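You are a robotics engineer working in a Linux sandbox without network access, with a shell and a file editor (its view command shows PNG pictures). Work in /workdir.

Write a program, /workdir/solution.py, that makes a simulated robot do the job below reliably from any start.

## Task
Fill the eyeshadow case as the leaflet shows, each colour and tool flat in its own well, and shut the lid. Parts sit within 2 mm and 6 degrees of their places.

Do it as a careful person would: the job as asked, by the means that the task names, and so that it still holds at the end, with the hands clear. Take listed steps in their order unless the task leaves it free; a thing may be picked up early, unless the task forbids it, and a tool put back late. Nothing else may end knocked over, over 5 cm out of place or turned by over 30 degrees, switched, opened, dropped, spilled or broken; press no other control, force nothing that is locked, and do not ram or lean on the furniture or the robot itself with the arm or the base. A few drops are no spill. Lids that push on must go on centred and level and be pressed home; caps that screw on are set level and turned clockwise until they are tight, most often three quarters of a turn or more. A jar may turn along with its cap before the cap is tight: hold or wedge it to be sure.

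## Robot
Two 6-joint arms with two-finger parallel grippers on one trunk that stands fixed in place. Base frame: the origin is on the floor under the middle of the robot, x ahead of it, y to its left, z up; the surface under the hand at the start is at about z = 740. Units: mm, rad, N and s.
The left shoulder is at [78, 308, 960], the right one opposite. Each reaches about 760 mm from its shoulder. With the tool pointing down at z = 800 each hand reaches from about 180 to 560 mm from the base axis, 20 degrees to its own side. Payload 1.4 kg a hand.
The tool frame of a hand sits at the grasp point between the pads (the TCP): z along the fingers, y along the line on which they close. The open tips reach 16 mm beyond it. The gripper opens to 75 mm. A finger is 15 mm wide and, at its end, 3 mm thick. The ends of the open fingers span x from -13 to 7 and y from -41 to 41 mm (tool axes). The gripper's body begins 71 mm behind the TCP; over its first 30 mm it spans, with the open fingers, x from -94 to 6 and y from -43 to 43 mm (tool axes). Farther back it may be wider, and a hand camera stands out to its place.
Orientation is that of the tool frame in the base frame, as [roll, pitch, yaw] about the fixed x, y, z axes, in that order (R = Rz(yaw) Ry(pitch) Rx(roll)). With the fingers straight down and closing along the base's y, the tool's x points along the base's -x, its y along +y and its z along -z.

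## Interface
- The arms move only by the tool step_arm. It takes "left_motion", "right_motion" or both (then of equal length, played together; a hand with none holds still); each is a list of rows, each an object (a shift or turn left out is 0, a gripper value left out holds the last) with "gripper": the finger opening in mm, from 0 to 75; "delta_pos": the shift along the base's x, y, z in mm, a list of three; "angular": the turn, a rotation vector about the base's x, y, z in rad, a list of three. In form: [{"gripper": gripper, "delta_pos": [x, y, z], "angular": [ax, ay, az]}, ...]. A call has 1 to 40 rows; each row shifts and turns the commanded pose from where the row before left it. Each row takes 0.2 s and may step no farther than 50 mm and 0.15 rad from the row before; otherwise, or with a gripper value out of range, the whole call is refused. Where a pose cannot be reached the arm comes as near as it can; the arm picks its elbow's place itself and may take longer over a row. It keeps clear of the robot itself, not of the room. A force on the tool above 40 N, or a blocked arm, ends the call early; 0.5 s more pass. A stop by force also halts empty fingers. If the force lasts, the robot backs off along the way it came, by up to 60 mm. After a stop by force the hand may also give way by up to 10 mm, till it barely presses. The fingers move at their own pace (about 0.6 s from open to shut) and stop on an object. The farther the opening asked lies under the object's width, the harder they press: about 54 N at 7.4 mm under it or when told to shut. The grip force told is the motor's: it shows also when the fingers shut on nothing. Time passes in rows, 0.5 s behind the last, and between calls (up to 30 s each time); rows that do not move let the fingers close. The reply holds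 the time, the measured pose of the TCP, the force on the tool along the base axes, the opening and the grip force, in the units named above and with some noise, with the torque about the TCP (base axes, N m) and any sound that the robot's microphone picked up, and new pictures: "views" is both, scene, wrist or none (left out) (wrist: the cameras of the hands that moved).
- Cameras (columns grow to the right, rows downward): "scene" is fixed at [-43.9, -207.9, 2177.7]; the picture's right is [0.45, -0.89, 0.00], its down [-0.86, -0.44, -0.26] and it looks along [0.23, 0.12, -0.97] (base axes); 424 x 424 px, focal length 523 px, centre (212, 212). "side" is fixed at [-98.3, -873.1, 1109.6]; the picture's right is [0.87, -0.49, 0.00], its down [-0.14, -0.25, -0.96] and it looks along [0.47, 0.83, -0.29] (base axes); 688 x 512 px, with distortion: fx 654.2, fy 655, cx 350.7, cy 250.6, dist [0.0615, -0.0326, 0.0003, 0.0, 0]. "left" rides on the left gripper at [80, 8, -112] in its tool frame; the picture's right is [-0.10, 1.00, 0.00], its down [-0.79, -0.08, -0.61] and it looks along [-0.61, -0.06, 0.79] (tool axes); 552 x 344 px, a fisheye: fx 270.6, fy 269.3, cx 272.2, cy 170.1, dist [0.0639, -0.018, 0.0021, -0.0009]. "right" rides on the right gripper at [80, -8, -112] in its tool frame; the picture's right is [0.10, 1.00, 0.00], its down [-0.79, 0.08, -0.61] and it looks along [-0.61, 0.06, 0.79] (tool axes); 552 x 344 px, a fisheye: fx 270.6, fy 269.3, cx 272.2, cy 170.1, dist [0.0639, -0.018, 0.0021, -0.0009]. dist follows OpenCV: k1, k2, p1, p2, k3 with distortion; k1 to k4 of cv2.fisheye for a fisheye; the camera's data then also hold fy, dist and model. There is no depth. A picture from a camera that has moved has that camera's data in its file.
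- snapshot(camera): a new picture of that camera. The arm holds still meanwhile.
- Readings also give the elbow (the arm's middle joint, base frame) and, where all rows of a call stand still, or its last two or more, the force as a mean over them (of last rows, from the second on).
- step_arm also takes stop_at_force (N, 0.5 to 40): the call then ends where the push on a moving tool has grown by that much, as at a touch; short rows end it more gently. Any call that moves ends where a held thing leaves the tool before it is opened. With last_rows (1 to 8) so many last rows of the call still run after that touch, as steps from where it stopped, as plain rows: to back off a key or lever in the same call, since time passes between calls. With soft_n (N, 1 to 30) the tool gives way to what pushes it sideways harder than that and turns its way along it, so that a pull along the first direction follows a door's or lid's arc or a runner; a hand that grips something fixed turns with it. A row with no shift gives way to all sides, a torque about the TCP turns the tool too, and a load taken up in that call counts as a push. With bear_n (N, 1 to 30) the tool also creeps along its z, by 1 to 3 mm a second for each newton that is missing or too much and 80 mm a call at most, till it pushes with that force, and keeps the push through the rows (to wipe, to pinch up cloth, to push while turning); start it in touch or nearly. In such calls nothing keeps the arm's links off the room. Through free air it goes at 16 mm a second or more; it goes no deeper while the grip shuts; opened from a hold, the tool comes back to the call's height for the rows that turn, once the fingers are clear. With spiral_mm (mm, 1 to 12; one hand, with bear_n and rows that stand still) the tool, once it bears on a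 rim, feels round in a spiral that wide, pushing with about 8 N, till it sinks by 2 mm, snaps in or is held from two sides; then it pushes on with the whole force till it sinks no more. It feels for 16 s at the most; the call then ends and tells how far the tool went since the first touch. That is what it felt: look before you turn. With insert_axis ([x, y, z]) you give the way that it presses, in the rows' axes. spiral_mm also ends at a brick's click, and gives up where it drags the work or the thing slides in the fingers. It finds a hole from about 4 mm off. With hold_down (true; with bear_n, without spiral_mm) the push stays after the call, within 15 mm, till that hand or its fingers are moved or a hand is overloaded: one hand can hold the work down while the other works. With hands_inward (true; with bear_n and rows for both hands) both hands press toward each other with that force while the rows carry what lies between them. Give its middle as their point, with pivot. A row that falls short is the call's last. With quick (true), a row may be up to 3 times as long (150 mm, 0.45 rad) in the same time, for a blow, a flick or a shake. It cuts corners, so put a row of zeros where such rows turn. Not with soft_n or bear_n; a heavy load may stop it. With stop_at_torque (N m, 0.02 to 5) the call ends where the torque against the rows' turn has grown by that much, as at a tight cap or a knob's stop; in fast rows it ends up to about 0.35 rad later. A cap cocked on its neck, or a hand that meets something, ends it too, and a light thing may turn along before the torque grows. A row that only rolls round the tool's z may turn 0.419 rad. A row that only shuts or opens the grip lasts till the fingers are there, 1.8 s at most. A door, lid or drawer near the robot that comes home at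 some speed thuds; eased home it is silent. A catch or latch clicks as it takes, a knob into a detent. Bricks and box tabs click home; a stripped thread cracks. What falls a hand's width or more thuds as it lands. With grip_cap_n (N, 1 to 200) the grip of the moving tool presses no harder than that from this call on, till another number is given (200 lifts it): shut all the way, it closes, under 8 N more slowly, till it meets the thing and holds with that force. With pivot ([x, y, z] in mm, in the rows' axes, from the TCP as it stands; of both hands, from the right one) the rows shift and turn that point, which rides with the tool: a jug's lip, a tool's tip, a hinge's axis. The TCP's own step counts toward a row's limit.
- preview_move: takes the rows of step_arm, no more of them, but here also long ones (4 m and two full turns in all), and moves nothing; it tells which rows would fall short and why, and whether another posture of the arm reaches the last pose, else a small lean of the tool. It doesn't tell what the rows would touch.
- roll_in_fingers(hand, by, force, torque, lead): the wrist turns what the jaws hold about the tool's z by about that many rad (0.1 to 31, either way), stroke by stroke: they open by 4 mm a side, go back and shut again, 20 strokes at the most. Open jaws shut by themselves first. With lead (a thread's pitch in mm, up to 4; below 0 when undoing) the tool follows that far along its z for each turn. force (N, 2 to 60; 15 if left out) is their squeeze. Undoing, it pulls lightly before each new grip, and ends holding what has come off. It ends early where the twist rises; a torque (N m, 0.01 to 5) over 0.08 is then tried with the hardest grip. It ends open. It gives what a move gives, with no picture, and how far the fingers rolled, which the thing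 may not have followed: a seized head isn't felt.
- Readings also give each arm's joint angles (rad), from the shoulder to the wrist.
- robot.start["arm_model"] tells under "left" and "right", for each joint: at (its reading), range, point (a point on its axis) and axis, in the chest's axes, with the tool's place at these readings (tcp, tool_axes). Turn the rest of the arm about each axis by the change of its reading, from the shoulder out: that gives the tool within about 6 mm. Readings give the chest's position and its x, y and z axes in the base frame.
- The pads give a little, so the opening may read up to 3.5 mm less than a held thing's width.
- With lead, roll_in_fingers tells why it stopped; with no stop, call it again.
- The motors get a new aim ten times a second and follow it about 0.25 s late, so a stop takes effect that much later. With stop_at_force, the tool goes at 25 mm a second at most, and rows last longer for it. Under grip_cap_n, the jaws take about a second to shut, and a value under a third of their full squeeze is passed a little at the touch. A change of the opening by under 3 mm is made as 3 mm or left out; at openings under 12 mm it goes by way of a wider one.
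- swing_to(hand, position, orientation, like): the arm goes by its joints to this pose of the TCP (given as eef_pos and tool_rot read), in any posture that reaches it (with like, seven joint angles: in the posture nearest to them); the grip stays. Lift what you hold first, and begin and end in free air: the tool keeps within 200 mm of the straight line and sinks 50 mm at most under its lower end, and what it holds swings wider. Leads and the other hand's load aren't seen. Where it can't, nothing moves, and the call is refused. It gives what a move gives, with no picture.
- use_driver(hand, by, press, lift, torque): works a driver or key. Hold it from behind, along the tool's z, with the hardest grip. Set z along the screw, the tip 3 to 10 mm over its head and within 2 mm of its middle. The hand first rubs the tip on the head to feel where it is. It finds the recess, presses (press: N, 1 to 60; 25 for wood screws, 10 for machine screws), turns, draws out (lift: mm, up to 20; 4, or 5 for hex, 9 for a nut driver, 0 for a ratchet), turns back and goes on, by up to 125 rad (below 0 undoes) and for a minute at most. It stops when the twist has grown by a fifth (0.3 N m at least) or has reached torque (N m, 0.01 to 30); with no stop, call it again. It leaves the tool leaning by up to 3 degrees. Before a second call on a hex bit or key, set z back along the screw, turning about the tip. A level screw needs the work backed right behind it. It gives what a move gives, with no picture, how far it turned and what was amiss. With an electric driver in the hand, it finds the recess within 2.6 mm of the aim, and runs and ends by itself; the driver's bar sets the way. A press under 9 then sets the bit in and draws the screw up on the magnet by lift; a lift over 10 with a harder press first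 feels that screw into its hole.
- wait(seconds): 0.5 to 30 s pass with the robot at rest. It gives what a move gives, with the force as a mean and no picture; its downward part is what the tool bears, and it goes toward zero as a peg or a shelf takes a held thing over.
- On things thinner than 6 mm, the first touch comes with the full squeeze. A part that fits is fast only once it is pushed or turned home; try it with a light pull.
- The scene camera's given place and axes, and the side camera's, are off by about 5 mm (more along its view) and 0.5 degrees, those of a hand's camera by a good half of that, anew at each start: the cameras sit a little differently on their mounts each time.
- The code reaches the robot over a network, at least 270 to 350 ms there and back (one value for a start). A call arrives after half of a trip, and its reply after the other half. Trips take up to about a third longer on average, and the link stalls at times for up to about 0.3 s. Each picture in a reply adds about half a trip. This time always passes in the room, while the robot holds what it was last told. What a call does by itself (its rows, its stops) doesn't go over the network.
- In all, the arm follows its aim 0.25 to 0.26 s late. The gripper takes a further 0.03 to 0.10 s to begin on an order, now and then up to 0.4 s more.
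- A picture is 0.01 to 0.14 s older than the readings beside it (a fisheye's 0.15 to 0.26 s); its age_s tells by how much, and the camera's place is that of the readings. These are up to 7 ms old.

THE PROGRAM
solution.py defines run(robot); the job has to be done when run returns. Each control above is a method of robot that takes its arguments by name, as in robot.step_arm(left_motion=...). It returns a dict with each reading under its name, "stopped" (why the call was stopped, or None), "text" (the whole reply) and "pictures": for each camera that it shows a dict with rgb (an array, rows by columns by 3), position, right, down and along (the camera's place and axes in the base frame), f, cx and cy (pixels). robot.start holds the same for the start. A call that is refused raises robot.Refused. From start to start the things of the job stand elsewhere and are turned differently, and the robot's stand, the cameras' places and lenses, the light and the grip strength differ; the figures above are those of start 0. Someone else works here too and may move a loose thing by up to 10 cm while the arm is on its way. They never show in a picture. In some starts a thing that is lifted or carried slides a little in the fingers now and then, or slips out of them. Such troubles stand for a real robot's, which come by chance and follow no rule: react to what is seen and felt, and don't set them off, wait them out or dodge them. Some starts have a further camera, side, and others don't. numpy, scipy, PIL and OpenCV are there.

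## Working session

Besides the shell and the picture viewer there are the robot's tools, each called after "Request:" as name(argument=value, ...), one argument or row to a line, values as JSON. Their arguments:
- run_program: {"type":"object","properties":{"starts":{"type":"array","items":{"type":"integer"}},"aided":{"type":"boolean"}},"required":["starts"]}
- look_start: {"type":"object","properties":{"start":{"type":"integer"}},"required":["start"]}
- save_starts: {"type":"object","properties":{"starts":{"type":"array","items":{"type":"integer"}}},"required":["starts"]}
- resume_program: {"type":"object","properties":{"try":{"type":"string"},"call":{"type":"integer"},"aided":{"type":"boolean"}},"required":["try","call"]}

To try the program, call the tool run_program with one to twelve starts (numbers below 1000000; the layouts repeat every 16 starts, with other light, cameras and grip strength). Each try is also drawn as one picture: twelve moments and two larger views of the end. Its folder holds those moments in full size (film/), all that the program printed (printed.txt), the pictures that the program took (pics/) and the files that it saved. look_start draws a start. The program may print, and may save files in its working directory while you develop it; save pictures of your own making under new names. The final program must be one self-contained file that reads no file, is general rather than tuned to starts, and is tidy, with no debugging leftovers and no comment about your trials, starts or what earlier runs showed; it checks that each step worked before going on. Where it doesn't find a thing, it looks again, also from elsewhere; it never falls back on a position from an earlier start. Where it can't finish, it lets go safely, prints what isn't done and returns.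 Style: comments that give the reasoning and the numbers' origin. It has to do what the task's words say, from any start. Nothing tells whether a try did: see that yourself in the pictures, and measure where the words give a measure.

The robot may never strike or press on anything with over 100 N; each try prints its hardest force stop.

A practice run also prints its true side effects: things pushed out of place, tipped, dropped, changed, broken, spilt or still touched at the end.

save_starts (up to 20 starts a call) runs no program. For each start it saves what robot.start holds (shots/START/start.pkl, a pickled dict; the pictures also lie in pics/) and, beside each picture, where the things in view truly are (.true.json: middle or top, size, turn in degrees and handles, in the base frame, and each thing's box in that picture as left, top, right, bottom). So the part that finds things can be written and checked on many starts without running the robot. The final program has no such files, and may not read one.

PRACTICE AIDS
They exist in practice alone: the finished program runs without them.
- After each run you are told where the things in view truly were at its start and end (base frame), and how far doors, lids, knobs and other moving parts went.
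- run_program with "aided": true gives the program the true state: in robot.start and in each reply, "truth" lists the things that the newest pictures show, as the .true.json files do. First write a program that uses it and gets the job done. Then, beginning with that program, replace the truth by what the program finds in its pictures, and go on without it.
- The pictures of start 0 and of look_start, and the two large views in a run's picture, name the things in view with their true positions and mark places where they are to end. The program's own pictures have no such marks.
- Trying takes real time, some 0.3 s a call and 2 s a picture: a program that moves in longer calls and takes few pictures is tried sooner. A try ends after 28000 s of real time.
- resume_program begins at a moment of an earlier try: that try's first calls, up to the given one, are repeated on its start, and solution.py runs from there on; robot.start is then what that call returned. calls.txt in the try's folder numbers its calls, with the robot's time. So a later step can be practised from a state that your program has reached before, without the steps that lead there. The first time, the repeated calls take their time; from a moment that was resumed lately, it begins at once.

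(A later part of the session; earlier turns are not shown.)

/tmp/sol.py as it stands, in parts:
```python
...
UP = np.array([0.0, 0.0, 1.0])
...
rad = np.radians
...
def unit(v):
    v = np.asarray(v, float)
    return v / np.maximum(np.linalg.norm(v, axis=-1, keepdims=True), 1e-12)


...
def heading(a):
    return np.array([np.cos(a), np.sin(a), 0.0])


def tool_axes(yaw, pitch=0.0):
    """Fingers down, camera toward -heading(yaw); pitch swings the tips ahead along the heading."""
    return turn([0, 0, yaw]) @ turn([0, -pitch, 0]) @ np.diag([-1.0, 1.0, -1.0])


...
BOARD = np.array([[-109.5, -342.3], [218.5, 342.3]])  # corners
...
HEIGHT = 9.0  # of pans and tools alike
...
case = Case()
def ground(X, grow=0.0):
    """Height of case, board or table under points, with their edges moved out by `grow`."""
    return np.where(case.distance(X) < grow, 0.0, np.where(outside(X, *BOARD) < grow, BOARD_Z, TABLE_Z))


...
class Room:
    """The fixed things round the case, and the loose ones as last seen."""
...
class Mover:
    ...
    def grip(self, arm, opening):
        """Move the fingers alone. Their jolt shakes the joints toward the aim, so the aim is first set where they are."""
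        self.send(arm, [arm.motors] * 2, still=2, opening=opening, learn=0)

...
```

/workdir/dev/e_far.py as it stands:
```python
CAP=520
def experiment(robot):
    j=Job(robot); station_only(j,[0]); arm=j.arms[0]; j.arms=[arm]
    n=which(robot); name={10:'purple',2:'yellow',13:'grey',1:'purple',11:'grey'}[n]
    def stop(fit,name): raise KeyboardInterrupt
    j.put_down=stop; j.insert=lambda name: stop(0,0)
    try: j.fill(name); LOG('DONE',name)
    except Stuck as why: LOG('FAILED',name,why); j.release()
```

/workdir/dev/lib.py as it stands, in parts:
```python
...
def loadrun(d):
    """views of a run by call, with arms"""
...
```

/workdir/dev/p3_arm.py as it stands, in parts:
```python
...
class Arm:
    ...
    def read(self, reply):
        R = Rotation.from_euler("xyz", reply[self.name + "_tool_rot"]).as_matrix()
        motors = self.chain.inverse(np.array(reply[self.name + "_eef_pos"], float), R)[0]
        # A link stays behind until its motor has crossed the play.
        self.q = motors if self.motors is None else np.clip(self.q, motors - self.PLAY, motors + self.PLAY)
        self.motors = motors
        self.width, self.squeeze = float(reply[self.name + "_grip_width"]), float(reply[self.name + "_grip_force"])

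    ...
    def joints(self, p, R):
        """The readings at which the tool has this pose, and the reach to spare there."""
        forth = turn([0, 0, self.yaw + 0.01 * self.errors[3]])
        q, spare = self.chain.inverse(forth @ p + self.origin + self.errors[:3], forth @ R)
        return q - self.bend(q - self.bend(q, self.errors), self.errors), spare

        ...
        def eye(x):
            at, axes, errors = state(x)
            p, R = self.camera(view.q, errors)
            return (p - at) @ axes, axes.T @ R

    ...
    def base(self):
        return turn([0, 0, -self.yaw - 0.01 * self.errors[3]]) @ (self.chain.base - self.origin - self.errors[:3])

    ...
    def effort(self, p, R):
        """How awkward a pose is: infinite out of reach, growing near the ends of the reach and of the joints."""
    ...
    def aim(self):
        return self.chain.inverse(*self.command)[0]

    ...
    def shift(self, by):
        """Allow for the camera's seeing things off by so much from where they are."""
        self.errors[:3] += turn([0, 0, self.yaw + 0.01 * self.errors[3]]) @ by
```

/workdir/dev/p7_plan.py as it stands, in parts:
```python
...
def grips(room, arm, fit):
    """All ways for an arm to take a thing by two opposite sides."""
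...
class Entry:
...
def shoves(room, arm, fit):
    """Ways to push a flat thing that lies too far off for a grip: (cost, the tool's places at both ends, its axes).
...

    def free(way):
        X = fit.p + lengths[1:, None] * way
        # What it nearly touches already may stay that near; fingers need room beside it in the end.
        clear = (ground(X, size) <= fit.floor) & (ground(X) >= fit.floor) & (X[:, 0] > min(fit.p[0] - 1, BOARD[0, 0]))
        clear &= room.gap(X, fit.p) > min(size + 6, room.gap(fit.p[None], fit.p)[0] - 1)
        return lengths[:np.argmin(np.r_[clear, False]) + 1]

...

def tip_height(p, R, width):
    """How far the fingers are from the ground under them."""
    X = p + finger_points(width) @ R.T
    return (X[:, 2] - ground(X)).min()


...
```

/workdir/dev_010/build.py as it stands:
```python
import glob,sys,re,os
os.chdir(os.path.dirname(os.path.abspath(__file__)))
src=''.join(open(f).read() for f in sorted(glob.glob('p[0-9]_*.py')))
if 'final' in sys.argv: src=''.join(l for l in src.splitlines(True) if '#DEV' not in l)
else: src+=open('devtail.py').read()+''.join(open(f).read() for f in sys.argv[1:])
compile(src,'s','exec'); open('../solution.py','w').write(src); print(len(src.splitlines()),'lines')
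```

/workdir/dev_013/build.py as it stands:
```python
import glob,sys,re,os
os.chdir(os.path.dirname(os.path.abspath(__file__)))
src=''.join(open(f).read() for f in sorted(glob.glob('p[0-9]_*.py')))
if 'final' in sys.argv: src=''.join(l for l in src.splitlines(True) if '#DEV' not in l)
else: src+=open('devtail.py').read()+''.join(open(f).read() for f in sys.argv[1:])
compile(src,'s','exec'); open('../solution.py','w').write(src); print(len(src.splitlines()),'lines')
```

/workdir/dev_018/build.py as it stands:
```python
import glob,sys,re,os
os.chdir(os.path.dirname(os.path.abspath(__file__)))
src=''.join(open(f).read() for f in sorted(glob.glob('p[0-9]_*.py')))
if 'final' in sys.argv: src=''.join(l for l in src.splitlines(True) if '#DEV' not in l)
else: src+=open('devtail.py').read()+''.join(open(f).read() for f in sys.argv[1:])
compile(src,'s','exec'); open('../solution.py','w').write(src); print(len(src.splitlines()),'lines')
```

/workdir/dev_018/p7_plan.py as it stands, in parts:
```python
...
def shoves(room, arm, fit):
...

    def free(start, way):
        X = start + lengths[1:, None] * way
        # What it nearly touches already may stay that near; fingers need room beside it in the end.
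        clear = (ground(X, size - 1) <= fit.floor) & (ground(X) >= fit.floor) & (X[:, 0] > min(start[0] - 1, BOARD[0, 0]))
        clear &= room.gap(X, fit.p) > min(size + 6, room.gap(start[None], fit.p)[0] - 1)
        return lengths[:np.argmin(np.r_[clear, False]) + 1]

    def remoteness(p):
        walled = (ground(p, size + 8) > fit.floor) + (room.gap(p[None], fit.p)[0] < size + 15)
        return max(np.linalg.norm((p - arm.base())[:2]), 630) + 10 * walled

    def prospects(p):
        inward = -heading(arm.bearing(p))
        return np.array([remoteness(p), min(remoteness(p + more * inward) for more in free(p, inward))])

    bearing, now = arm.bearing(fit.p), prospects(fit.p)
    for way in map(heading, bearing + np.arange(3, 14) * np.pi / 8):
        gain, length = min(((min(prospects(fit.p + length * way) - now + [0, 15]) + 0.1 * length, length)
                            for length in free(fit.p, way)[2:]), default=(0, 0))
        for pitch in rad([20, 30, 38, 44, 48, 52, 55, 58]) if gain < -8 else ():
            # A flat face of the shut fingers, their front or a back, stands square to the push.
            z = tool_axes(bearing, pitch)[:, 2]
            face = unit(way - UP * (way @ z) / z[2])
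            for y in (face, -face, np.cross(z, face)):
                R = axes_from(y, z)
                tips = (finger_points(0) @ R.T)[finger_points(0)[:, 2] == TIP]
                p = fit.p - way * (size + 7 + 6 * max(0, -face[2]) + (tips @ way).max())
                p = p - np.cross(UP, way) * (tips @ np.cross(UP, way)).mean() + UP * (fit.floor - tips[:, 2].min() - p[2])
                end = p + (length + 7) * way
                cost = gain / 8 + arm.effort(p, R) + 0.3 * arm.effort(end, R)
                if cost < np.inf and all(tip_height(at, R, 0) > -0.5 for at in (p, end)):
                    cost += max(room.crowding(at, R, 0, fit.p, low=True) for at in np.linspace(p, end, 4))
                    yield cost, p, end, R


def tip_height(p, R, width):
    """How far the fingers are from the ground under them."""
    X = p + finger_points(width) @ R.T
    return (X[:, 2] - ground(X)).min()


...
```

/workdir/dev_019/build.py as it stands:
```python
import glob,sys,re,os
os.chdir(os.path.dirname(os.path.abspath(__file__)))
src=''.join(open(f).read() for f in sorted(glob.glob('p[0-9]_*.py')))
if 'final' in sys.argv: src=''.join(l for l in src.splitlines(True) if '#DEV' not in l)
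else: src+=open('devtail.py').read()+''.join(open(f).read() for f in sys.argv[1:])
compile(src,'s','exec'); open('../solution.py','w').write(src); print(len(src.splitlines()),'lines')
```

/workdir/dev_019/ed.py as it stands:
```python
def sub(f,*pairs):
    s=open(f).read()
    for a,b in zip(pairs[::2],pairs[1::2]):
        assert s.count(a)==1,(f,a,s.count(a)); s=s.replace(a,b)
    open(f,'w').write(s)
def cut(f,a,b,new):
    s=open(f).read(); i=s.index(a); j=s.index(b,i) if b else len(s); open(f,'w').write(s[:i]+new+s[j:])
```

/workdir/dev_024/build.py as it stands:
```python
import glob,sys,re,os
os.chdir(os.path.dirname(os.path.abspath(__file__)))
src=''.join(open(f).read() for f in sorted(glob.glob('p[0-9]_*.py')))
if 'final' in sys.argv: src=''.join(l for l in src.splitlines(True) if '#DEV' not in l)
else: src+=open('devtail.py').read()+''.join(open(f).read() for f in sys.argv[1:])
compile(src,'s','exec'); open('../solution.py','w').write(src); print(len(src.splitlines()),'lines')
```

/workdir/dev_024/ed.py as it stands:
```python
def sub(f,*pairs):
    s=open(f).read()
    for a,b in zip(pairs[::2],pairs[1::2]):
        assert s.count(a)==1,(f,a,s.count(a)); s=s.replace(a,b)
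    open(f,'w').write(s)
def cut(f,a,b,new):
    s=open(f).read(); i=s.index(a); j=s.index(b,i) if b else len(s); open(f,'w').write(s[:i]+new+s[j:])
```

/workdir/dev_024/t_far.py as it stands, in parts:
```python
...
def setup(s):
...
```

```bash
cd /workdir/dev && cat > /tmp/e.py <<'EOF'
from ed import *
cut('p7_plan.py','    def free(way):','def tip_height','''    def free(start, way):
        """The lengths by which it can slide from there."""
        X = start + lengths[1:, None] * way
        # What it nearly touches already may stay that near; fingers need room beside it in the end.
        clear = (ground(X, size) <= fit.floor) & (ground(X) >= fit.floor) & (X[:, 0] > min(fit.p[0] - 1, BOARD[0, 0]))
        clear &= room.gap(X, fit.p) > min(size + 6, room.gap(fit.p[None], fit.p)[0] - 1)
        return lengths[:np.argmin(np.r_[clear, False]) + 1]

    def trouble(shift):
        """The best grip's cost there. If there is none, how far off it is, and less if a next push can draw it in."""
        moved, others = copy.copy(fit), copy.copy(room)
        moved.p, others.loose = fit.p + shift, [f for f in room.loose if np.linalg.norm(f.p - fit.p) > 14]
        remote = np.linalg.norm((moved.p - arm.base())[:2]) - 0.7 * free(moved.p, -heading(arm.bearing(moved.p)))[-1]
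        return min([grip.cost for grip in grips(others, arm, moved)] + [14]) + max(0, remote - 600) / 10

    bearing, now = arm.bearing(fit.p), trouble(np.zeros(3))
    for way in map(heading, bearing + np.pi + rad([0, -22, 22, -45, 45, -60, 60, -72, 72, -82, 82, -90, 90])):
        aside, starts = np.cross(UP, way), []
        for pitch in rad([20, 30, 38, 44, 48, 51, 53, 55, 57, 58.5]):
            # A flat face of the fingers, their front or a back, stands square to the push.
            z = tool_axes(bearing, pitch)[:, 2]
            face = unit(way - UP * (way @ z) / z[2])
            for R in (axes_from(y, z) for y in (face, -face, np.cross(z, face))):
                # Of that face only the strip below the thing's top can push. Its middle has to meet the thing, or
                # rather a point nearer to the hand, lest the thing get away round the tips.
                X = edges @ R.T
                X = X[X[:, 2] < X[:, 2].min() + HEIGHT]
                strip = (X @ aside)[X @ way > (X @ way).max() - 1.5]
                # If the reach is short, a face that overhangs may come down on the thing's far edge, and may ride over it.
                for gap in (6, 1, -4, -9) if face[2] < -0.7 else (6,):
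                    p = fit.p - way * (size + gap + (X @ way).max()) - aside * ((strip.min() + strip.max()) / 2 - 2 * z @ aside)
                    p[2] = fit.floor - X[:, 2].min()
                    cost = arm.effort(p, R) + 0.2 * max(0, 16 - np.ptp(strip)) + 0.25 * (6 - gap)
                    starts += [(cost, p, R, gap)] * int(cost < np.inf and tip_height(p, R, 0) > -0.5)
        gains = [(trouble(length * way) - now + 0.015 * length, length) for length in free(fit.p, way)[:1:-2] if starts]
        for gain, length in sorted(gains)[:2]:
            for cost, p, R, gap in starts if gain < -1 else ():
                # The rubbing finger ends some 5 mm behind its aim.
                end = p + (length + gap + 5) * way
                if tip_height(end, R, 0) > -0.5:
                    crowding = max(room.crowding(at, R, 0, fit.p, low=True) for at in np.linspace(p, end, 4))
                    yield gain + cost + crowding + 0.3 * arm.effort(end, R), p, end, R


''')
EOF
python3 -c "exec(open('/tmp/e.py').read())"
cat > /tmp/t.py <<'EOF'
from t_far import *
for lay,name,run,at in ((10,'purple','029_start106',(253,315)),(10,'purple','029_start106',(256,390)),(10,'purple','029_start106',(265,390)),(2,'yellow','029_start2',(320,250)),(13,'grey','029_start13',(280,257))):
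    j,F=setup(lay); f=F[name]; f.p=np.r_[at,-10.6]
    r,get,calls=loadrun(run); a,_=get(calls[-1]); j.room=Room(r['leaflet'],[a.base()]*1+[a.base()+[0,-600,0]]); case.p,case.R=np.zeros(3),np.eye(3)
    for sh in (0,7,11):
        a.errors=a.learnt.copy(); a.shift(np.array([sh,-sh/2,0])); t=time.time()
        W=sorted(shoves(j.room,a,f),key=lambda w:w[0]); print(lay,at,'shift',sh,len(W),round(time.time()-t,1))
        for c,p,end,R in W[:3]: print('  ',round(c,1),p,end-p,'pitch',round(np.degrees(np.arccos(-R[2,2]))),R[:,1],round(a.joints(p,R)[1],1))
EOF
python3 -c "exec(open('/tmp/t.py').read())"
```

```text
10 (253, 315) shift 0 24 5.6
   -1.2 [255.08 291.17  -5.61] [-15.76  89.63   0.  ] pitch 57 [0.53 0.44 0.72] 2.7
   -0.7 [255.08 291.17  -5.61] [-14.03  79.78   0.  ] pitch 57 [0.53 0.44 0.72] 2.7
   4.1 [245.15 290.15  -6.66] [ 7.12 50.5   0.  ] pitch 51 [ 0.62 -0.09  0.78] 8.8
10 (253, 315) shift 7 12 3.8
   7.1 [245.33 290.14  -7.07] [ 7.3  50.48  0.  ] pitch 53 [ 0.6  -0.09  0.8 ] 5.5
   7.3 [245.33 290.14  -7.07] [ 8.73 60.37  0.  ] pitch 53 [ 0.6  -0.09  0.8 ] 5.5
   9.9 [246.07 290.04  -7.5 ] [ 7.3  50.48  0.  ] pitch 55 [ 0.57 -0.08  0.82] 8.6
10 (253, 315) shift 11 8 3.6
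   11.0 [246.02 290.05  -7.5 ] [ 7.4  50.46  0.  ] pitch 55 [ 0.57 -0.08  0.82] 4.5
   11.2 [246.02 290.05  -7.5 ] [ 8.85 60.36  0.  ] pitch 55 [ 0.57 -0.08  0.82] 4.5
   inf [250.3  290.05  -6.99] [ 0.3 51.   0. ] pitch 58 [0.54 0.18 0.82] 2.3
10 (256, 390) shift 0 129 10.6
   -6.5 [271.82 382.63  -7.94] [-70.96   2.44   0.  ] pitch 57 [-0.54  0.02 -0.84] 6.9
   -6.4 [271.82 382.63  -7.94] [-80.95   2.78   0.  ] pitch 57 [-0.54  0.02 -0.84] 6.9
   -6.2 [278.58 381.66  -8.28] [-75.96   2.61   0.  ] pitch 58 [-0.52  0.02 -0.85] 2.6
10 (256, 390) shift 7 26 7.3
   -5.4 [266.8  382.75  -7.94] [-75.94   2.96   0.  ] pitch 57 [-0.54  0.02 -0.84] 4.8
   -5.3 [266.8  382.75  -7.94] [-65.95   2.57   0.  ] pitch 57 [-0.54  0.02 -0.84] 4.8
   -5.0 [266.   383.16  -7.5 ] [-75.94   2.96   0.  ] pitch 55 [-0.57  0.02 -0.82] 2.0
10 (256, 390) shift 11 8 6.0
   inf [271.01 396.32  -7.57] [-60.12  27.24   0.  ] pitch 58 [ 0.5  -0.23  0.83] 3.1
   inf [271.01 396.32  -7.57] [-69.23  31.37   0.  ] pitch 58 [ 0.5  -0.23  0.83] 3.1
   inf [270.44 382.46  -7.57] [-43.33 -15.45   0.  ] pitch 58 [-0.52 -0.19 -0.83] 3.1
10 (265, 390) shift 0 16 7.2
   -5.2 [275.83 382.81  -7.94] [-75.96   2.58   0.  ] pitch 57 [-0.54  0.02 -0.84] 2.9
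   -4.9 [275.83 382.81  -7.94] [-65.96   2.24   0.  ] pitch 57 [-0.54  0.02 -0.84] 2.9
   -4.7 [277.59 382.01  -8.28] [-75.96   2.58   0.  ] pitch 58 [-0.52  0.02 -0.85] 3.6
10 (265, 390) shift 7 2 2.3
   inf [276.16 386.78  -6.05] [-26.41 -24.46   0.  ] pitch 55 [-0.52 -0.48 -0.71] 2.1
   inf [276.16 386.78  -6.05] [-33.75 -31.25   0.  ] pitch 55 [-0.52 -0.48 -0.71] 2.1
10 (265, 390) shift 11 0 1.9
2 (320, 250) shift 0 518 12.6
   -6.8 [342.27 242.63  -6.66] [-90.63   8.15   0.  ] pitch 51 [-0.63  0.06 -0.78] 5.8
   -6.6 [342.27 242.63  -6.66] [-80.67   7.26   0.  ] pitch 51 [-0.63  0.06 -0.78] 5.8
   -6.6 [337.29 243.08  -6.66] [-85.65   7.71   0.  ] pitch 51 [-0.63  0.06 -0.78] 10.7
2 (320, 250) shift 7 348 11.5
   -5.1 [337.26 243.01  -6.66] [-85.62   8.06   0.  ] pitch 51 [-0.63  0.06 -0.78] 3.5
   -4.9 [332.29 243.48  -6.66] [-80.64   7.59   0.  ] pitch 51 [-0.63  0.06 -0.78] 8.5
   -4.5 [337.26 243.01  -6.66] [-75.67   7.12   0.  ] pitch 51 [-0.63  0.06 -0.78] 3.5
2 (320, 250) shift 11 255 11.2
   -3.9 [332.27 243.45  -6.66] [-80.63   7.77   0.  ] pitch 51 [-0.63  0.06 -0.78] 4.3
   -3.7 [327.29 243.93  -6.66] [-75.65   7.29   0.  ] pitch 51 [-0.63  0.06 -0.78] 9.3
   -3.5 [332.27 243.45  -6.66] [-70.67   6.81   0.  ] pitch 51 [-0.63  0.06 -0.78] 4.3
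13 (280, 257) shift 0 219 11.7
   -2.1 [277.41 233.08  -4.99] [-1.81 90.98  0.  ] pitch 53 [0.64 0.3  0.7 ] 3.4
   -1.6 [277.41 233.08  -4.99] [-1.61 80.98  0.  ] pitch 53 [0.64 0.3  0.7 ] 3.4
   -0.1 [290.74 248.16  -6.66] [-39.24  11.89   0.  ] pitch 51 [-0.6   0.18 -0.78] 3.4
13 (280, 257) shift 7 54 9.3
   4.3 [286.54 249.03  -7.07] [-44.    13.43   0.  ] pitch 53 [-0.58  0.18 -0.8 ] 4.3
   4.4 [289.88 259.96  -7.07] [-44.    13.43   0.  ] pitch 53 [ 0.58 -0.18  0.8 ] 4.3
   4.6 [286.54 249.03  -7.07] [-34.43  10.51   0.  ] pitch 53 [-0.58  0.18 -0.8 ] 4.3
13 (280, 257) shift 11 18 5.5
   9.3 [287.92 247.83  -7.5 ] [-43.98  13.47   0.  ] pitch 55 [-0.55  0.17 -0.82] 2.3
   9.4 [291.7  260.16  -7.5 ] [-43.98  13.47   0.  ] pitch 55 [ 0.55 -0.17  0.82] 2.3
   10.0 [287.92 247.83  -7.5 ] [-34.42  10.54   0.  ] pitch 55 [-0.55  0.17 -0.82] 2.3
```

```bash
cd /workdir/dev && sed -i "s/11:'grey'}\[n\]/11:'grey'}.get(n,'purple')/" e_far.py && sed -i 's/CAP=520/CAP=480/' e_far.py && python3 build.py e_far.py
```

```text
2382 lines
```

Request:
run_program(
  starts=[106,10,58,74,2,13],
  aided=true,
)

```text
start 106: the program ran to its end; ended at 190 s after 57 calls; force stops 0; side effects: none; picture: runs/030_start106/film.png
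truly, at the start (base frame, mm): white eyeshadow pan middle [374.0, 237.0, 751.0], turned 88.0 degrees; yellow eyeshadow pan middle [691.0, 83.0, 756.0], turned -31.0 degrees; orange eyeshadow pan middle [370.0, 61.0, 753.0], turned -93.0 degrees; red eyeshadow pan middle [533.0, 239.0, 751.0], turned 92.0 degrees; pink eyeshadow pan middle [370.0, 189.0, 754.0], turned -90.0 degrees; purple eyeshadow pan middle [746.0, 201.0, 745.0], turned -125.0 degrees; green eyeshadow pan middle [510.0, 124.0, 756.0], turned -103.0 degrees; teal eyeshadow pan middle [562.0, 95.0, 756.0], turned 41.0 degrees; blue eyeshadow pan middle [460.0, 114.0, 756.0], turned 95.0 degrees; grey eyeshadow pan middle [620.0, 95.0, 756.0], turned -91.0 degrees; brown eyeshadow pan middle [453.0, 241.0, 750.0], turned 104.0 degrees; black eyeshadow pan middle [353.0, 111.0, 744.0], turned 82.0 degrees; deep pearl pan middle [464.0, -513.0, 744.0], turned 0.0 degrees; deep champagne pan middle [580.0, -432.0, 756.0], turned 168.0 degrees; deep rose pan middle [389.0, -381.0, 756.0], turned -101.0 degrees; deep bronze pan middle [517.0, -329.0, 756.0], turned 16.0 degrees
truly, at the end (base frame, mm): white eyeshadow pan middle [374.0, 237.0, 751.0], turned 88.0 degrees; yellow eyeshadow pan middle [691.0, 83.0, 756.0], turned -31.0 degrees; orange eyeshadow pan middle [370.0, 61.0, 753.0], turned -93.0 degrees; red eyeshadow pan middle [533.0, 239.0, 751.0], turned 92.0 degrees; pink eyeshadow pan middle [370.0, 189.0, 754.0], turned -90.0 degrees; purple eyeshadow pan middle [758.0, 251.0, 745.0], turned -124.0 degrees; green eyeshadow pan middle [510.0, 124.0, 756.0], turned -103.0 degrees; teal eyeshadow pan middle [562.0, 95.0, 756.0], turned 41.0 degrees; blue eyeshadow pan middle [460.0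, 114.0, 756.0], turned 95.0 degrees; grey eyeshadow pan middle [620.0, 95.0, 756.0], turned -91.0 degrees; brown eyeshadow pan middle [453.0, 241.0, 750.0], turned 104.0 degrees; black eyeshadow pan middle [353.0, 111.0, 744.0], turned 82.0 degrees; deep pearl pan middle [464.0, -513.0, 744.0], turned 0.0 degrees; deep champagne pan middle [580.0, -432.0, 756.0], turned 168.0 degrees; deep rose pan middle [389.0, -381.0, 756.0], turned -101.0 degrees; deep bronze pan middle [517.0, -329.0, 756.0], turned 16.0 degrees

start 10: the program ran to its end; ended at 421 s after 115 calls; force stops 0; side effects: eye purple is still touched; picture: runs/030_start10/film.png
truly, at the start (base frame, mm): white eyeshadow pan middle [374.0, 237.0, 751.0], turned 88.0 degrees; yellow eyeshadow pan middle [691.0, 83.0, 756.0], turned -31.0 degrees; orange eyeshadow pan middle [370.0, 61.0, 753.0], turned -93.0 degrees; red eyeshadow pan middle [533.0, 239.0, 751.0], turned 92.0 degrees; pink eyeshadow pan middle [370.0, 189.0, 754.0], turned -90.0 degrees; purple eyeshadow pan middle [746.0, 201.0, 745.0], turned -125.0 degrees; green eyeshadow pan middle [510.0, 124.0, 756.0], turned -103.0 degrees; teal eyeshadow pan middle [562.0, 95.0, 756.0], turned 41.0 degrees; blue eyeshadow pan middle [460.0, 114.0, 756.0], turned 95.0 degrees; grey eyeshadow pan middle [620.0, 95.0, 756.0], turned -91.0 degrees; brown eyeshadow pan middle [453.0, 241.0, 750.0], turned 104.0 degrees; black eyeshadow pan middle [353.0, 111.0, 744.0], turned 82.0 degrees; deep pearl pan middle [464.0, -513.0, 744.0], turned 0.0 degrees; deep champagne pan middle [580.0, -432.0, 756.0], turned 168.0 degrees; deep rose pan middle [389.0, -381.0, 756.0], turned -101.0 degrees; deep bronze pan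 middle [517.0, -329.0, 756.0], turned 16.0 degrees
truly, at the end (base frame, mm): white eyeshadow pan middle [374.0, 237.0, 751.0], turned 88.0 degrees; yellow eyeshadow pan middle [691.0, 83.0, 756.0], turned -31.0 degrees; orange eyeshadow pan middle [370.0, 61.0, 753.0], turned -93.0 degrees; red eyeshadow pan middle [533.0, 239.0, 751.0], turned 92.0 degrees; pink eyeshadow pan middle [370.0, 189.0, 754.0], turned -90.0 degrees; purple eyeshadow pan middle [639.0, 262.0, 765.0], turned -128.0 degrees; green eyeshadow pan middle [510.0, 124.0, 756.0], turned -103.0 degrees; teal eyeshadow pan middle [606.0, 143.0, 756.0], turned 53.0 degrees; blue eyeshadow pan middle [460.0, 114.0, 756.0], turned 95.0 degrees; grey eyeshadow pan middle [620.0, 95.0, 756.0], turned -91.0 degrees; brown eyeshadow pan middle [453.0, 241.0, 750.0], turned 104.0 degrees; black eyeshadow pan middle [353.0, 111.0, 744.0], turned 82.0 degrees; deep pearl pan middle [464.0, -513.0, 744.0], turned 0.0 degrees; deep champagne pan middle [580.0, -432.0, 756.0], turned 168.0 degrees; deep rose pan middle [389.0, -381.0, 756.0], turned -101.0 degrees; deep bronze pan middle [517.0, -329.0, 756.0], turned 16.0 degrees
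cap

start 58: the program ran to its end; ended at 293 s after 84 calls; force stops 0; side effects: eye purple is still touched; picture: runs/030_start58/film.png
truly, at the start (base frame, mm): white eyeshadow pan middle [374.0, 237.0, 751.0], turned 88.0 degrees; yellow eyeshadow pan middle [691.0, 83.0, 756.0], turned -31.0 degrees; orange eyeshadow pan middle [370.0, 61.0, 753.0], turned -93.0 degrees; red eyeshadow pan middle [533.0, 239.0, 751.0], turned 92.0 degrees; pink eyeshadow pan middle [370.0, 189.0, 754.0], turned -90.0 degrees; purple eyeshadow pan middle [746.0, 201.0, 745.0], turned -125.0 degrees; green eyeshadow pan middle [510.0, 124.0, 756.0], turned -103.0 degrees; teal eyeshadow pan middle [562.0, 95.0, 756.0], turned 41.0 degrees; blue eyeshadow pan middle [460.0, 114.0, 756.0], turned 95.0 degrees; grey eyeshadow pan middle [620.0, 95.0, 756.0], turned -91.0 degrees; brown eyeshadow pan middle [453.0, 241.0, 750.0], turned 104.0 degrees; black eyeshadow pan middle [353.0, 111.0, 744.0], turned 82.0 degrees; deep pearl pan middle [464.0, -513.0, 744.0], turned 0.0 degrees; deep champagne pan middle [580.0, -432.0, 756.0], turned 168.0 degrees; deep rose pan middle [389.0, -381.0, 756.0], turned -101.0 degrees; deep bronze pan middle [517.0, -329.0, 756.0], turned 16.0 degrees
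truly, at the end (base frame, mm): white eyeshadow pan middle [374.0, 237.0, 751.0], turned 88.0 degrees; yellow eyeshadow pan middle [691.0, 83.0, 756.0], turned -31.0 degrees; orange eyeshadow pan middle [370.0, 61.0, 753.0], turned -93.0 degrees; red eyeshadow pan middle [533.0, 239.0, 751.0], turned 92.0 degrees; pink eyeshadow pan middle [370.0, 189.0, 754.0], turned -90.0 degrees; purple eyeshadow pan middle [667.0, 287.0, 763.0], turned -130.0 degrees; green eyeshadow pan middle [510.0, 124.0, 756.0], turned -103.0 degrees; teal eyeshadow pan middle [562.0, 95.0, 756.0], turned 41.0 degrees; blue eyeshadow pan middle [460.0, 114.0, 756.0], turned 95.0 degrees; grey eyeshadow pan middle [620.0, 95.0, 756.0], turned -91.0 degrees; brown eyeshadow pan middle [453.0, 241.0, 750.0], turned 104.0 degrees; black eyeshadow pan middle [353.0, 111.0, 744.0], turned 82.0 degrees; deep pearl pan middle [464.0, -513.0, 744.0], turned 0.0 degrees; deep champagne pan middle [580.0, -432.0, 756.0], turned 168.0 degrees; deep rose pan middle [389.0, -381.0, 756.0], turned -101.0 degrees; deep bronze pan middle [517.0, -329.0, 756.0], turned 16.0 degrees
cap

start 74: the program ran to its end; ended at 287 s after 83 calls; force stops 0; side effects: none; picture: runs/030_start74/film.png
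truly, at the start (base frame, mm): white eyeshadow pan middle [374.0, 237.0, 751.0], turned 88.0 degrees; yellow eyeshadow pan middle [691.0, 83.0, 756.0], turned -31.0 degrees; orange eyeshadow pan middle [370.0, 61.0, 753.0], turned -93.0 degrees; red eyeshadow pan middle [533.0, 239.0, 751.0], turned 92.0 degrees; pink eyeshadow pan middle [370.0, 189.0, 754.0], turned -90.0 degrees; purple eyeshadow pan middle [746.0, 201.0, 745.0], turned -125.0 degrees; green eyeshadow pan middle [510.0, 124.0, 756.0], turned -103.0 degrees; teal eyeshadow pan middle [562.0, 95.0, 756.0], turned 41.0 degrees; blue eyeshadow pan middle [460.0, 114.0, 756.0], turned 95.0 degrees; grey eyeshadow pan middle [620.0, 95.0, 756.0], turned -91.0 degrees; brown eyeshadow pan middle [453.0, 241.0, 750.0], turned 104.0 degrees; black eyeshadow pan middle [353.0, 111.0, 744.0], turned 82.0 degrees; deep pearl pan middle [464.0, -513.0, 744.0], turned 0.0 degrees; deep champagne pan middle [580.0, -432.0, 756.0], turned 168.0 degrees; deep rose pan middle [389.0, -381.0, 756.0], turned -101.0 degrees; deep bronze pan middle [517.0, -329.0, 756.0], turned 16.0 degrees
truly, at the end (base frame, mm): white eyeshadow pan middle [374.0, 237.0, 751.0], turned 88.0 degrees; yellow eyeshadow pan middle [691.0, 83.0, 756.0], turned -31.0 degrees; orange eyeshadow pan middle [370.0, 61.0, 753.0], turned -93.0 degrees; red eyeshadow pan middle [533.0, 239.0, 751.0], turned 92.0 degrees; pink eyeshadow pan middle [370.0, 189.0, 754.0], turned -90.0 degrees; purple eyeshadow pan middle [767.0, 268.0, 745.0], turned -34.0 degrees; green eyeshadow pan middle [510.0, 124.0, 756.0], turned -103.0 degrees; teal eyeshadow pan middle [562.0, 95.0, 756.0], turned 41.0 degrees; blue eyeshadow pan middle [460.0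, 114.0, 756.0], turned 95.0 degrees; grey eyeshadow pan middle [620.0, 95.0, 756.0], turned -91.0 degrees; brown eyeshadow pan middle [453.0, 241.0, 750.0], turned 104.0 degrees; black eyeshadow pan middle [353.0, 111.0, 744.0], turned 82.0 degrees; deep pearl pan middle [464.0, -513.0, 744.0], turned 0.0 degrees; deep champagne pan middle [580.0, -432.0, 756.0], turned 168.0 degrees; deep rose pan middle [389.0, -381.0, 756.0], turned -101.0 degrees; deep bronze pan middle [517.0, -329.0, 756.0], turned 16.0 degrees

start 2: the program ran to its end; ended at 255 s after 74 calls; force stops 0; side effects: eye yellow is still touched; picture: runs/030_start2/film.png
truly, at the start (base frame, mm): white eyeshadow pan middle [603.0, 341.0, 750.0], turned 63.0 degrees; yellow eyeshadow pan middle [759.0, 239.0, 745.0], turned 172.0 degrees; orange eyeshadow pan middle [505.0, 337.0, 752.0], turned -97.0 degrees; red eyeshadow pan middle [348.0, 259.0, 756.0], turned -107.0 degrees; pink eyeshadow pan middle [520.0, 173.0, 756.0], turned 110.0 degrees; purple eyeshadow pan middle [641.0, 157.0, 756.0], turned -179.0 degrees; green eyeshadow pan middle [324.0, 166.0, 752.0], turned 165.0 degrees; teal eyeshadow pan middle [513.0, 239.0, 756.0], turned 62.0 degrees; blue eyeshadow pan middle [439.0, 329.0, 756.0], turned -113.0 degrees; grey eyeshadow pan middle [628.0, 209.0, 756.0], turned 43.0 degrees; brown eyeshadow pan middle [406.0, 270.0, 756.0], turned -134.0 degrees; black eyeshadow pan middle [459.0, 232.0, 756.0], turned -122.0 degrees; deep pearl pan middle [482.0, -278.0, 756.0], turned 173.0 degrees; deep champagne pan middle [490.0, -331.0, 756.0], turned -11.0 degrees; deep rose pan middle [407.0, -279.0, 756.0], turned 72.0 degrees; deep bronze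 pan middle [321.0, -23.0, 753.0], turned -180.0 degrees
truly, at the end (base frame, mm): white eyeshadow pan middle [603.0, 341.0, 750.0], turned 63.0 degrees; yellow eyeshadow pan middle [684.0, 236.0, 761.0], turned 171.0 degrees; orange eyeshadow pan middle [505.0, 337.0, 752.0], turned -97.0 degrees; red eyeshadow pan middle [348.0, 259.0, 756.0], turned -107.0 degrees; pink eyeshadow pan middle [520.0, 173.0, 756.0], turned 110.0 degrees; purple eyeshadow pan middle [641.0, 157.0, 756.0], turned -179.0 degrees; green eyeshadow pan middle [324.0, 166.0, 752.0], turned 165.0 degrees; teal eyeshadow pan middle [513.0, 239.0, 756.0], turned 62.0 degrees; blue eyeshadow pan middle [439.0, 329.0, 756.0], turned -113.0 degrees; grey eyeshadow pan middle [628.0, 209.0, 756.0], turned 43.0 degrees; brown eyeshadow pan middle [406.0, 270.0, 756.0], turned -134.0 degrees; black eyeshadow pan middle [459.0, 232.0, 756.0], turned -122.0 degrees; deep pearl pan middle [482.0, -278.0, 756.0], turned 173.0 degrees; deep champagne pan middle [490.0, -331.0, 756.0], turned -11.0 degrees; deep rose pan middle [407.0, -279.0, 756.0], turned 72.0 degrees; deep bronze pan middle [321.0, -23.0, 753.0], turned -180.0 degrees
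cap

start 13: the program ran to its end; ended at 241 s after 67 calls; force stops 0; side effects: eye grey is still touched; picture: runs/030_start13/film.png
truly, at the start (base frame, mm): white eyeshadow pan middle [459.0, 24.0, 756.0], turned -85.0 degrees; yellow eyeshadow pan middle [627.0, 141.0, 756.0], turned -108.0 degrees; orange eyeshadow pan middle [346.0, 148.0, 756.0], turned -131.0 degrees; red eyeshadow pan middle [493.0, 151.0, 756.0], turned 13.0 degrees; pink eyeshadow pan middle [402.0, 85.0, 756.0], turned -147.0 degrees; purple eyeshadow pan middle [621.0, 27.0, 756.0], turned 82.0 degrees; green eyeshadow pan middle [518.0, 76.0, 756.0], turned 112.0 degrees; teal eyeshadow pan middle [402.0, 155.0, 756.0], turned -52.0 degrees; blue eyeshadow pan middle [549.0, 188.0, 751.0], turned -178.0 degrees; grey eyeshadow pan middle [722.0, 95.0, 745.0], turned 52.0 degrees; brown eyeshadow pan middle [407.0, 38.0, 756.0], turned -89.0 degrees; black eyeshadow pan middle [347.0, 65.0, 756.0], turned -102.0 degrees; deep pearl pan middle [427.0, -441.0, 756.0], turned -161.0 degrees; deep champagne pan middle [389.0, -504.0, 755.0], turned 168.0 degrees; deep rose pan middle [331.0, -437.0, 756.0], turned 2.0 degrees; deep bronze pan middle [469.0, -339.0, 756.0], turned -135.0 degrees
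truly, at the end (base frame, mm): white eyeshadow pan middle [459.0, 24.0, 756.0], turned -85.0 degrees; yellow eyeshadow pan middle [627.0, 141.0, 756.0], turned -108.0 degrees; orange eyeshadow pan middle [346.0, 148.0, 756.0], turned -131.0 degrees; red eyeshadow pan middle [493.0, 151.0, 756.0], turned 13.0 degrees; pink eyeshadow pan middle [402.0, 85.0, 756.0], turned -147.0 degrees; purple eyeshadow pan middle [621.0, 27.0, 756.0], turned 82.0 degrees; green eyeshadow pan middle [518.0, 76.0, 756.0], turned 112.0 degrees; teal eyeshadow pan middle [402.0, 155.0, 756.0], turned -52.0 degrees; blue eyeshadow pan middle [549.0, 188.0, 751.0], turned -178.0 degrees; grey eyeshadow pan middle [692.0, 186.0, 763.0], turned 29.0 degrees; brown eyeshadow pan middle [407.0, 38.0, 756.0], turned -89.0 degrees; black eyeshadow pan middle [347.0, 65.0, 756.0], turned -102.0 degrees; deep pearl pan middle [427.0, -441.0, 756.0], turned -161.0 degrees; deep champagne pan middle [389.0, -504.0, 755.0], turned 168.0 degrees; deep rose pan middle [331.0, -437.0, 756.0], turned 2.0 degrees; deep bronze pan middle [469.0, -339.0, 756.0], turned -135.0 degrees
cap
```

```bash
cd /workdir; for s in 106 74 10 58 13; do echo == $s; awk '/found/{f=1} f' runs/030_start$s/log.txt | grep  "shove\|found\|FAIL\|closed" | cut -c1-170 | head -24; done
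```

```text
== 106
31 97 found purple [252.28 314.94 -10.62] [-0. -0.  1.] -19.60 True 2.11
31 97 shove -1.40 [252.28 314.94 -10.62] [254.36 291.11  -5.61] [238.58 380.73  -5.61] [ 0.83 -0.12 -0.54] [0.53 0.44 0.72] 3.21
33 109 shove sight ([ 5.04 -0.8  -0.  ] -0.39 0.98)
33 109 shove 5.29 [252.28 314.94 -10.62] [244.43 290.09  -6.66] [251.55 340.59  -6.66] [ 0.77 -0.11 -0.63] [ 0.62 -0.09  0.78] 4.29
35 117 shove sight ([ 0.88 -0.68 -0.  ] -0.38 0.96)
37 126 shoved [ 4.64 -0.77  4.92]
44 148 found purple [261.81 350.18 -10.64] [0. 0. 1.] -19.60 True 1.90
44 148 shove 5.98 [261.81 350.18 -10.64] [255.23 324.97  -6.66] [257.1  345.89  -6.66] [ 0.77 -0.07 -0.63] [ 0.63 -0.06  0.78] 3.95
46 161 shove sight ([ 5.87 -0.65 -0.  ] -0.41 1.00)
46 161 shove 8.66 [261.81 350.18 -10.64] [255.5  324.95  -7.07] [257.37 345.86  -7.07] [ 0.8  -0.07 -0.6 ] [ 0.6  -0.05  0.8 ] 2.15
49 168 shove sight ([ 2.19 -0.41 -0.  ] -0.43 1.00)
49 168 shove 11.99 [261.81 350.18 -10.64] [256.23 324.88  -7.5 ] [258.11 345.8   -7.5 ] [ 0.82 -0.07 -0.57] [ 0.57 -0.05  0.82] 3.15
52 175 shove sight ([-1.66  0.58 -0.  ] -0.43 1.00)
54 182 shoved [ 4.79 -2.43  6.74]
57 190 found purple [270.29 363.4  -10.61] [ 0. -0.  1.] -19.60 True 2.29
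57 190 FAILED purple no hand can take the purple
== 74
31 100 found purple [252.16 316.43 -10.61] [-0. -0.  1.] -19.60 True 2.21
31 100 shove -1.13 [252.16 316.43 -10.61] [254.33 292.61  -5.61] [238.26 382.18  -5.61] [ 0.83 -0.11 -0.54] [0.53 0.44 0.72] 2.58
33 113 shove sight ([ 7.09 -1.33 -0.  ] -0.76 0.83)
33 113 shove 7.07 [252.16 316.43 -10.61] [244.66 291.52  -7.07] [251.63 342.04  -7.07] [ 0.79 -0.11 -0.6 ] [ 0.6  -0.08  0.8 ] 5.58
36 124 shove sight ([-1.81 -0.45 -0.  ] -0.33 0.77)
38 132 shoved [ 5.11 -0.99  2.73]
45 155 found purple [254.85 354.03 -10.56] [-0. -0.  1.] -19.60 True 1.54
45 155 shove -2.12 [254.85 354.03 -10.56] [271.93 354.27  -7.24] [199.63 390.78  -7.24] [ 0.85 -0.07 -0.52] [-0.49  0.25 -0.83] 2.41
48 173 shove sight ([ 3.24 -3.41 -0.01] -0.76 0.75)
48 173 shove -1.38 [254.85 354.03 -10.56] [267.48 356.47  -7.24] [199.79 391.02  -7.24] [ 0.85 -0.07 -0.52] [-0.49  0.25 -0.83] 3.36
51 186 shove sight ([-1.2  -0.18 -0.01] -0.64 0.96)
54 202 shoved [ 7.19 -1.8   2.12]
61 227 found purple [206.27 382.28 -10.55] [-0. -0.  1.] -19.60 True 1.51
69 249 closed 20.90 0.00
83 287 found purple [273.54 383.6  -10.59] [-0. -0.  1.] -19.60 True 1.78
83 287 FAILED purple no hand can take the purple
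== 10
37 130 found purple [257.   313.09 -10.58] [ 0. -0.  1.] -19.60 True 2.00
37 130 shove 5.33 [257.   313.09 -10.58] [249.11 288.25  -6.66] [256.32 338.74  -6.66] [ 0.77 -0.11 -0.63] [ 0.62 -0.09  0.78] 5.37
39 141 shove sight ([ 1.83  0.13 -0.  ] -0.27 0.98)
41 151 shoved [6.6  0.23 8.62]
57 197 found purple [259.85 334.19 -10.63] [0. 0. 1.] -19.60 True 1.89
57 197 shove 5.05 [259.85 334.19 -10.63] [252.71 309.13  -6.66] [256.17 339.94  -6.66] [ 0.77 -0.09 -0.63] [ 0.63 -0.07  0.78] 5.21
59 208 shove sight ([ 4.49 -2.24  0.  ] -0.29 0.98)
59 208 shove 7.37 [259.85 334.19 -10.63] [252.91 309.12  -7.07] [256.45 339.92  -7.07] [ 0.79 -0.09 -0.6 ] [ 0.6  -0.07  0.8 ] 4.59
61 215 shove sight ([-1.06  0.43 -0.  ] -0.36 0.98)
63 223 shoved [ 1.88 -0.46 -3.18]
71 242 found purple [264.54 360.89 -10.62] [ 0. -0.  1.] -19.60 True 1.94
71 242 shove -0.34 [264.54 360.89 -10.62] [275.07 353.27  -7.94] [199.28 358.91  -7.94] [ 0.84 -0.06 -0.54] [-0.54  0.04 -0.84] 2.66
73 257 shove sight None
76 274 shoved [ 3.12 -0.97 -5.31]
79 282 found purple [257.   358.13 -10.63] [ 0. -0.  1.] -19.60 True 1.87
79 282 shove -0.16 [257.   358.13 -10.63] [274.09 358.45  -7.24] [201.61 394.63  -7.24] [ 0.85 -0.07 -0.52] [-0.49  0.25 -0.83] 2.58
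82 299 shove sight None
85 316 shoved [ 5.04  0.94 -5.05]
93 342 found purple [213.48 371.4  -10.59] [-0. -0.  1.] -19.60 True 1.20
93 342 shove -0.83 [213.48 371.4  -10.59] [235.93 364.61  -6.66] [155.1  369.81  -6.66] [ 0.78 -0.05 -0.63] [-0.63  0.04 -0.78] 30.26
95 366 shove sight ([-2.75 -1.08 -0.  ] -0.50 0.98)
97 379 shoved [ 7.26 -0.82  1.86]
105 397 found purple [154.33 376.32 -10.63] [0. 0. 1.] -19.60 True 3.23
113 417 closed 25.50 31.30
== 58
31 94 found purple [252.74 315.5  -10.63] [-0. -0.  1.] -19.60 True 2.22
31 94 shove -1.34 [252.74 315.5  -10.63] [254.84 291.67  -5.61] [239.01 381.28  -5.61] [ 0.83 -0.12 -0.54] [0.53 0.44 0.72] 3.09
34 108 shove sight ([ 6.11 -0.47 -0.01] -0.82 0.81)
34 108 shove 5.62 [252.74 315.5  -10.63] [244.92 290.64  -6.66] [251.98 341.15  -6.66] [ 0.77 -0.11 -0.63] [ 0.62 -0.09  0.78] 3.13
36 116 shove sight ([ 1.68 -2.28 -0.  ] -0.34 0.94)
36 116 shove 7.18 [252.74 315.5  -10.63] [245.12 290.62  -7.07] [252.32 341.11  -7.07] [ 0.79 -0.11 -0.6 ] [ 0.6  -0.08  0.8 ] 5.20
38 124 shove sight ([-1.58  0.5  -0.  ] -0.36 0.90)
40 133 shoved [ 3.61 -1.59  0.1 ]
47 152 found purple [257.95 357.98 -10.61] [-0.  0.  1.] -19.60 True 2.14
47 152 shove -1.70 [257.95 357.98 -10.61] [269.75 360.56  -6.88] [201.76 394.51  -6.88] [ 0.84 -0.07 -0.54] [-0.51  0.26 -0.82] 3.35
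50 171 shove sight ([ 3.75 -4.37 -0.  ] -0.57 0.94)
50 171 shove 0.22 [257.95 357.98 -10.61] [268.4  350.24  -7.94] [192.67 356.68  -7.94] [ 0.84 -0.07 -0.54] [-0.54  0.05 -0.84] 4.25
53 182 shove sight ([ 0.39 -0.67 -0.  ] -0.59 1.00)
56 199 shoved [ 7.56 -0.79  1.63]
64 226 found purple [204.38 362.67 -10.58] [-0. -0.  1.] -19.60 True 1.66
64 226 shove -8.34 [204.38 362.67 -10.58] [211.92 341.15  -3.98] [189.96 387.18  -3.98] [ 0.77 -0.06 -0.63] [0.52 0.64 0.57] 34.06
66 241 shove sight ([-4.65  2.89 -0.01] -0.74 0.85)
68 250 shoved [ 7.   -3.27  0.32]
75 268 found purple [185.05 401.97 -10.58] [-0.  0.  1.] -19.60 True 1.46
82 289 closed 25.50 32.10
== 13
31 95 found grey [279.34 256.87 -10.54] [0. 0. 1.] -19.60 True 2.58
31 95 shove -0.25 [279.34 256.87 -10.54] [290.08 248.03  -6.66] [246.06 261.41  -6.66] [ 0.74 -0.23 -0.63] [-0.6   0.18 -0.78] 3.41
33 120 shove sight ([-4.44 -2.34 -0.01] -0.86 1.00)
35 132 shoved [ 5.49 -2.79 -1.81]
42 152 found grey [244.34 267.15 -10.62] [ 0.01 -0.    1.  ] -19.60 True 2.68
42 152 shove 0.50 [244.34 267.15 -10.62] [240.53 243.37  -4.27] [238.85 334.36  -4.27] [ 0.71 -0.22 -0.67] [0.7  0.24 0.67] 28.09
45 169 shove sight ([-2.86  6.84 -0.01] -1.11 0.75)
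47 180 shoved [ 1.39 -8.89 -7.41]
59 220 found grey [258.36 348.08 -10.61] [0. 0. 1.] -19.60 True 4.23
65 237 closed 25.40 30.70
```

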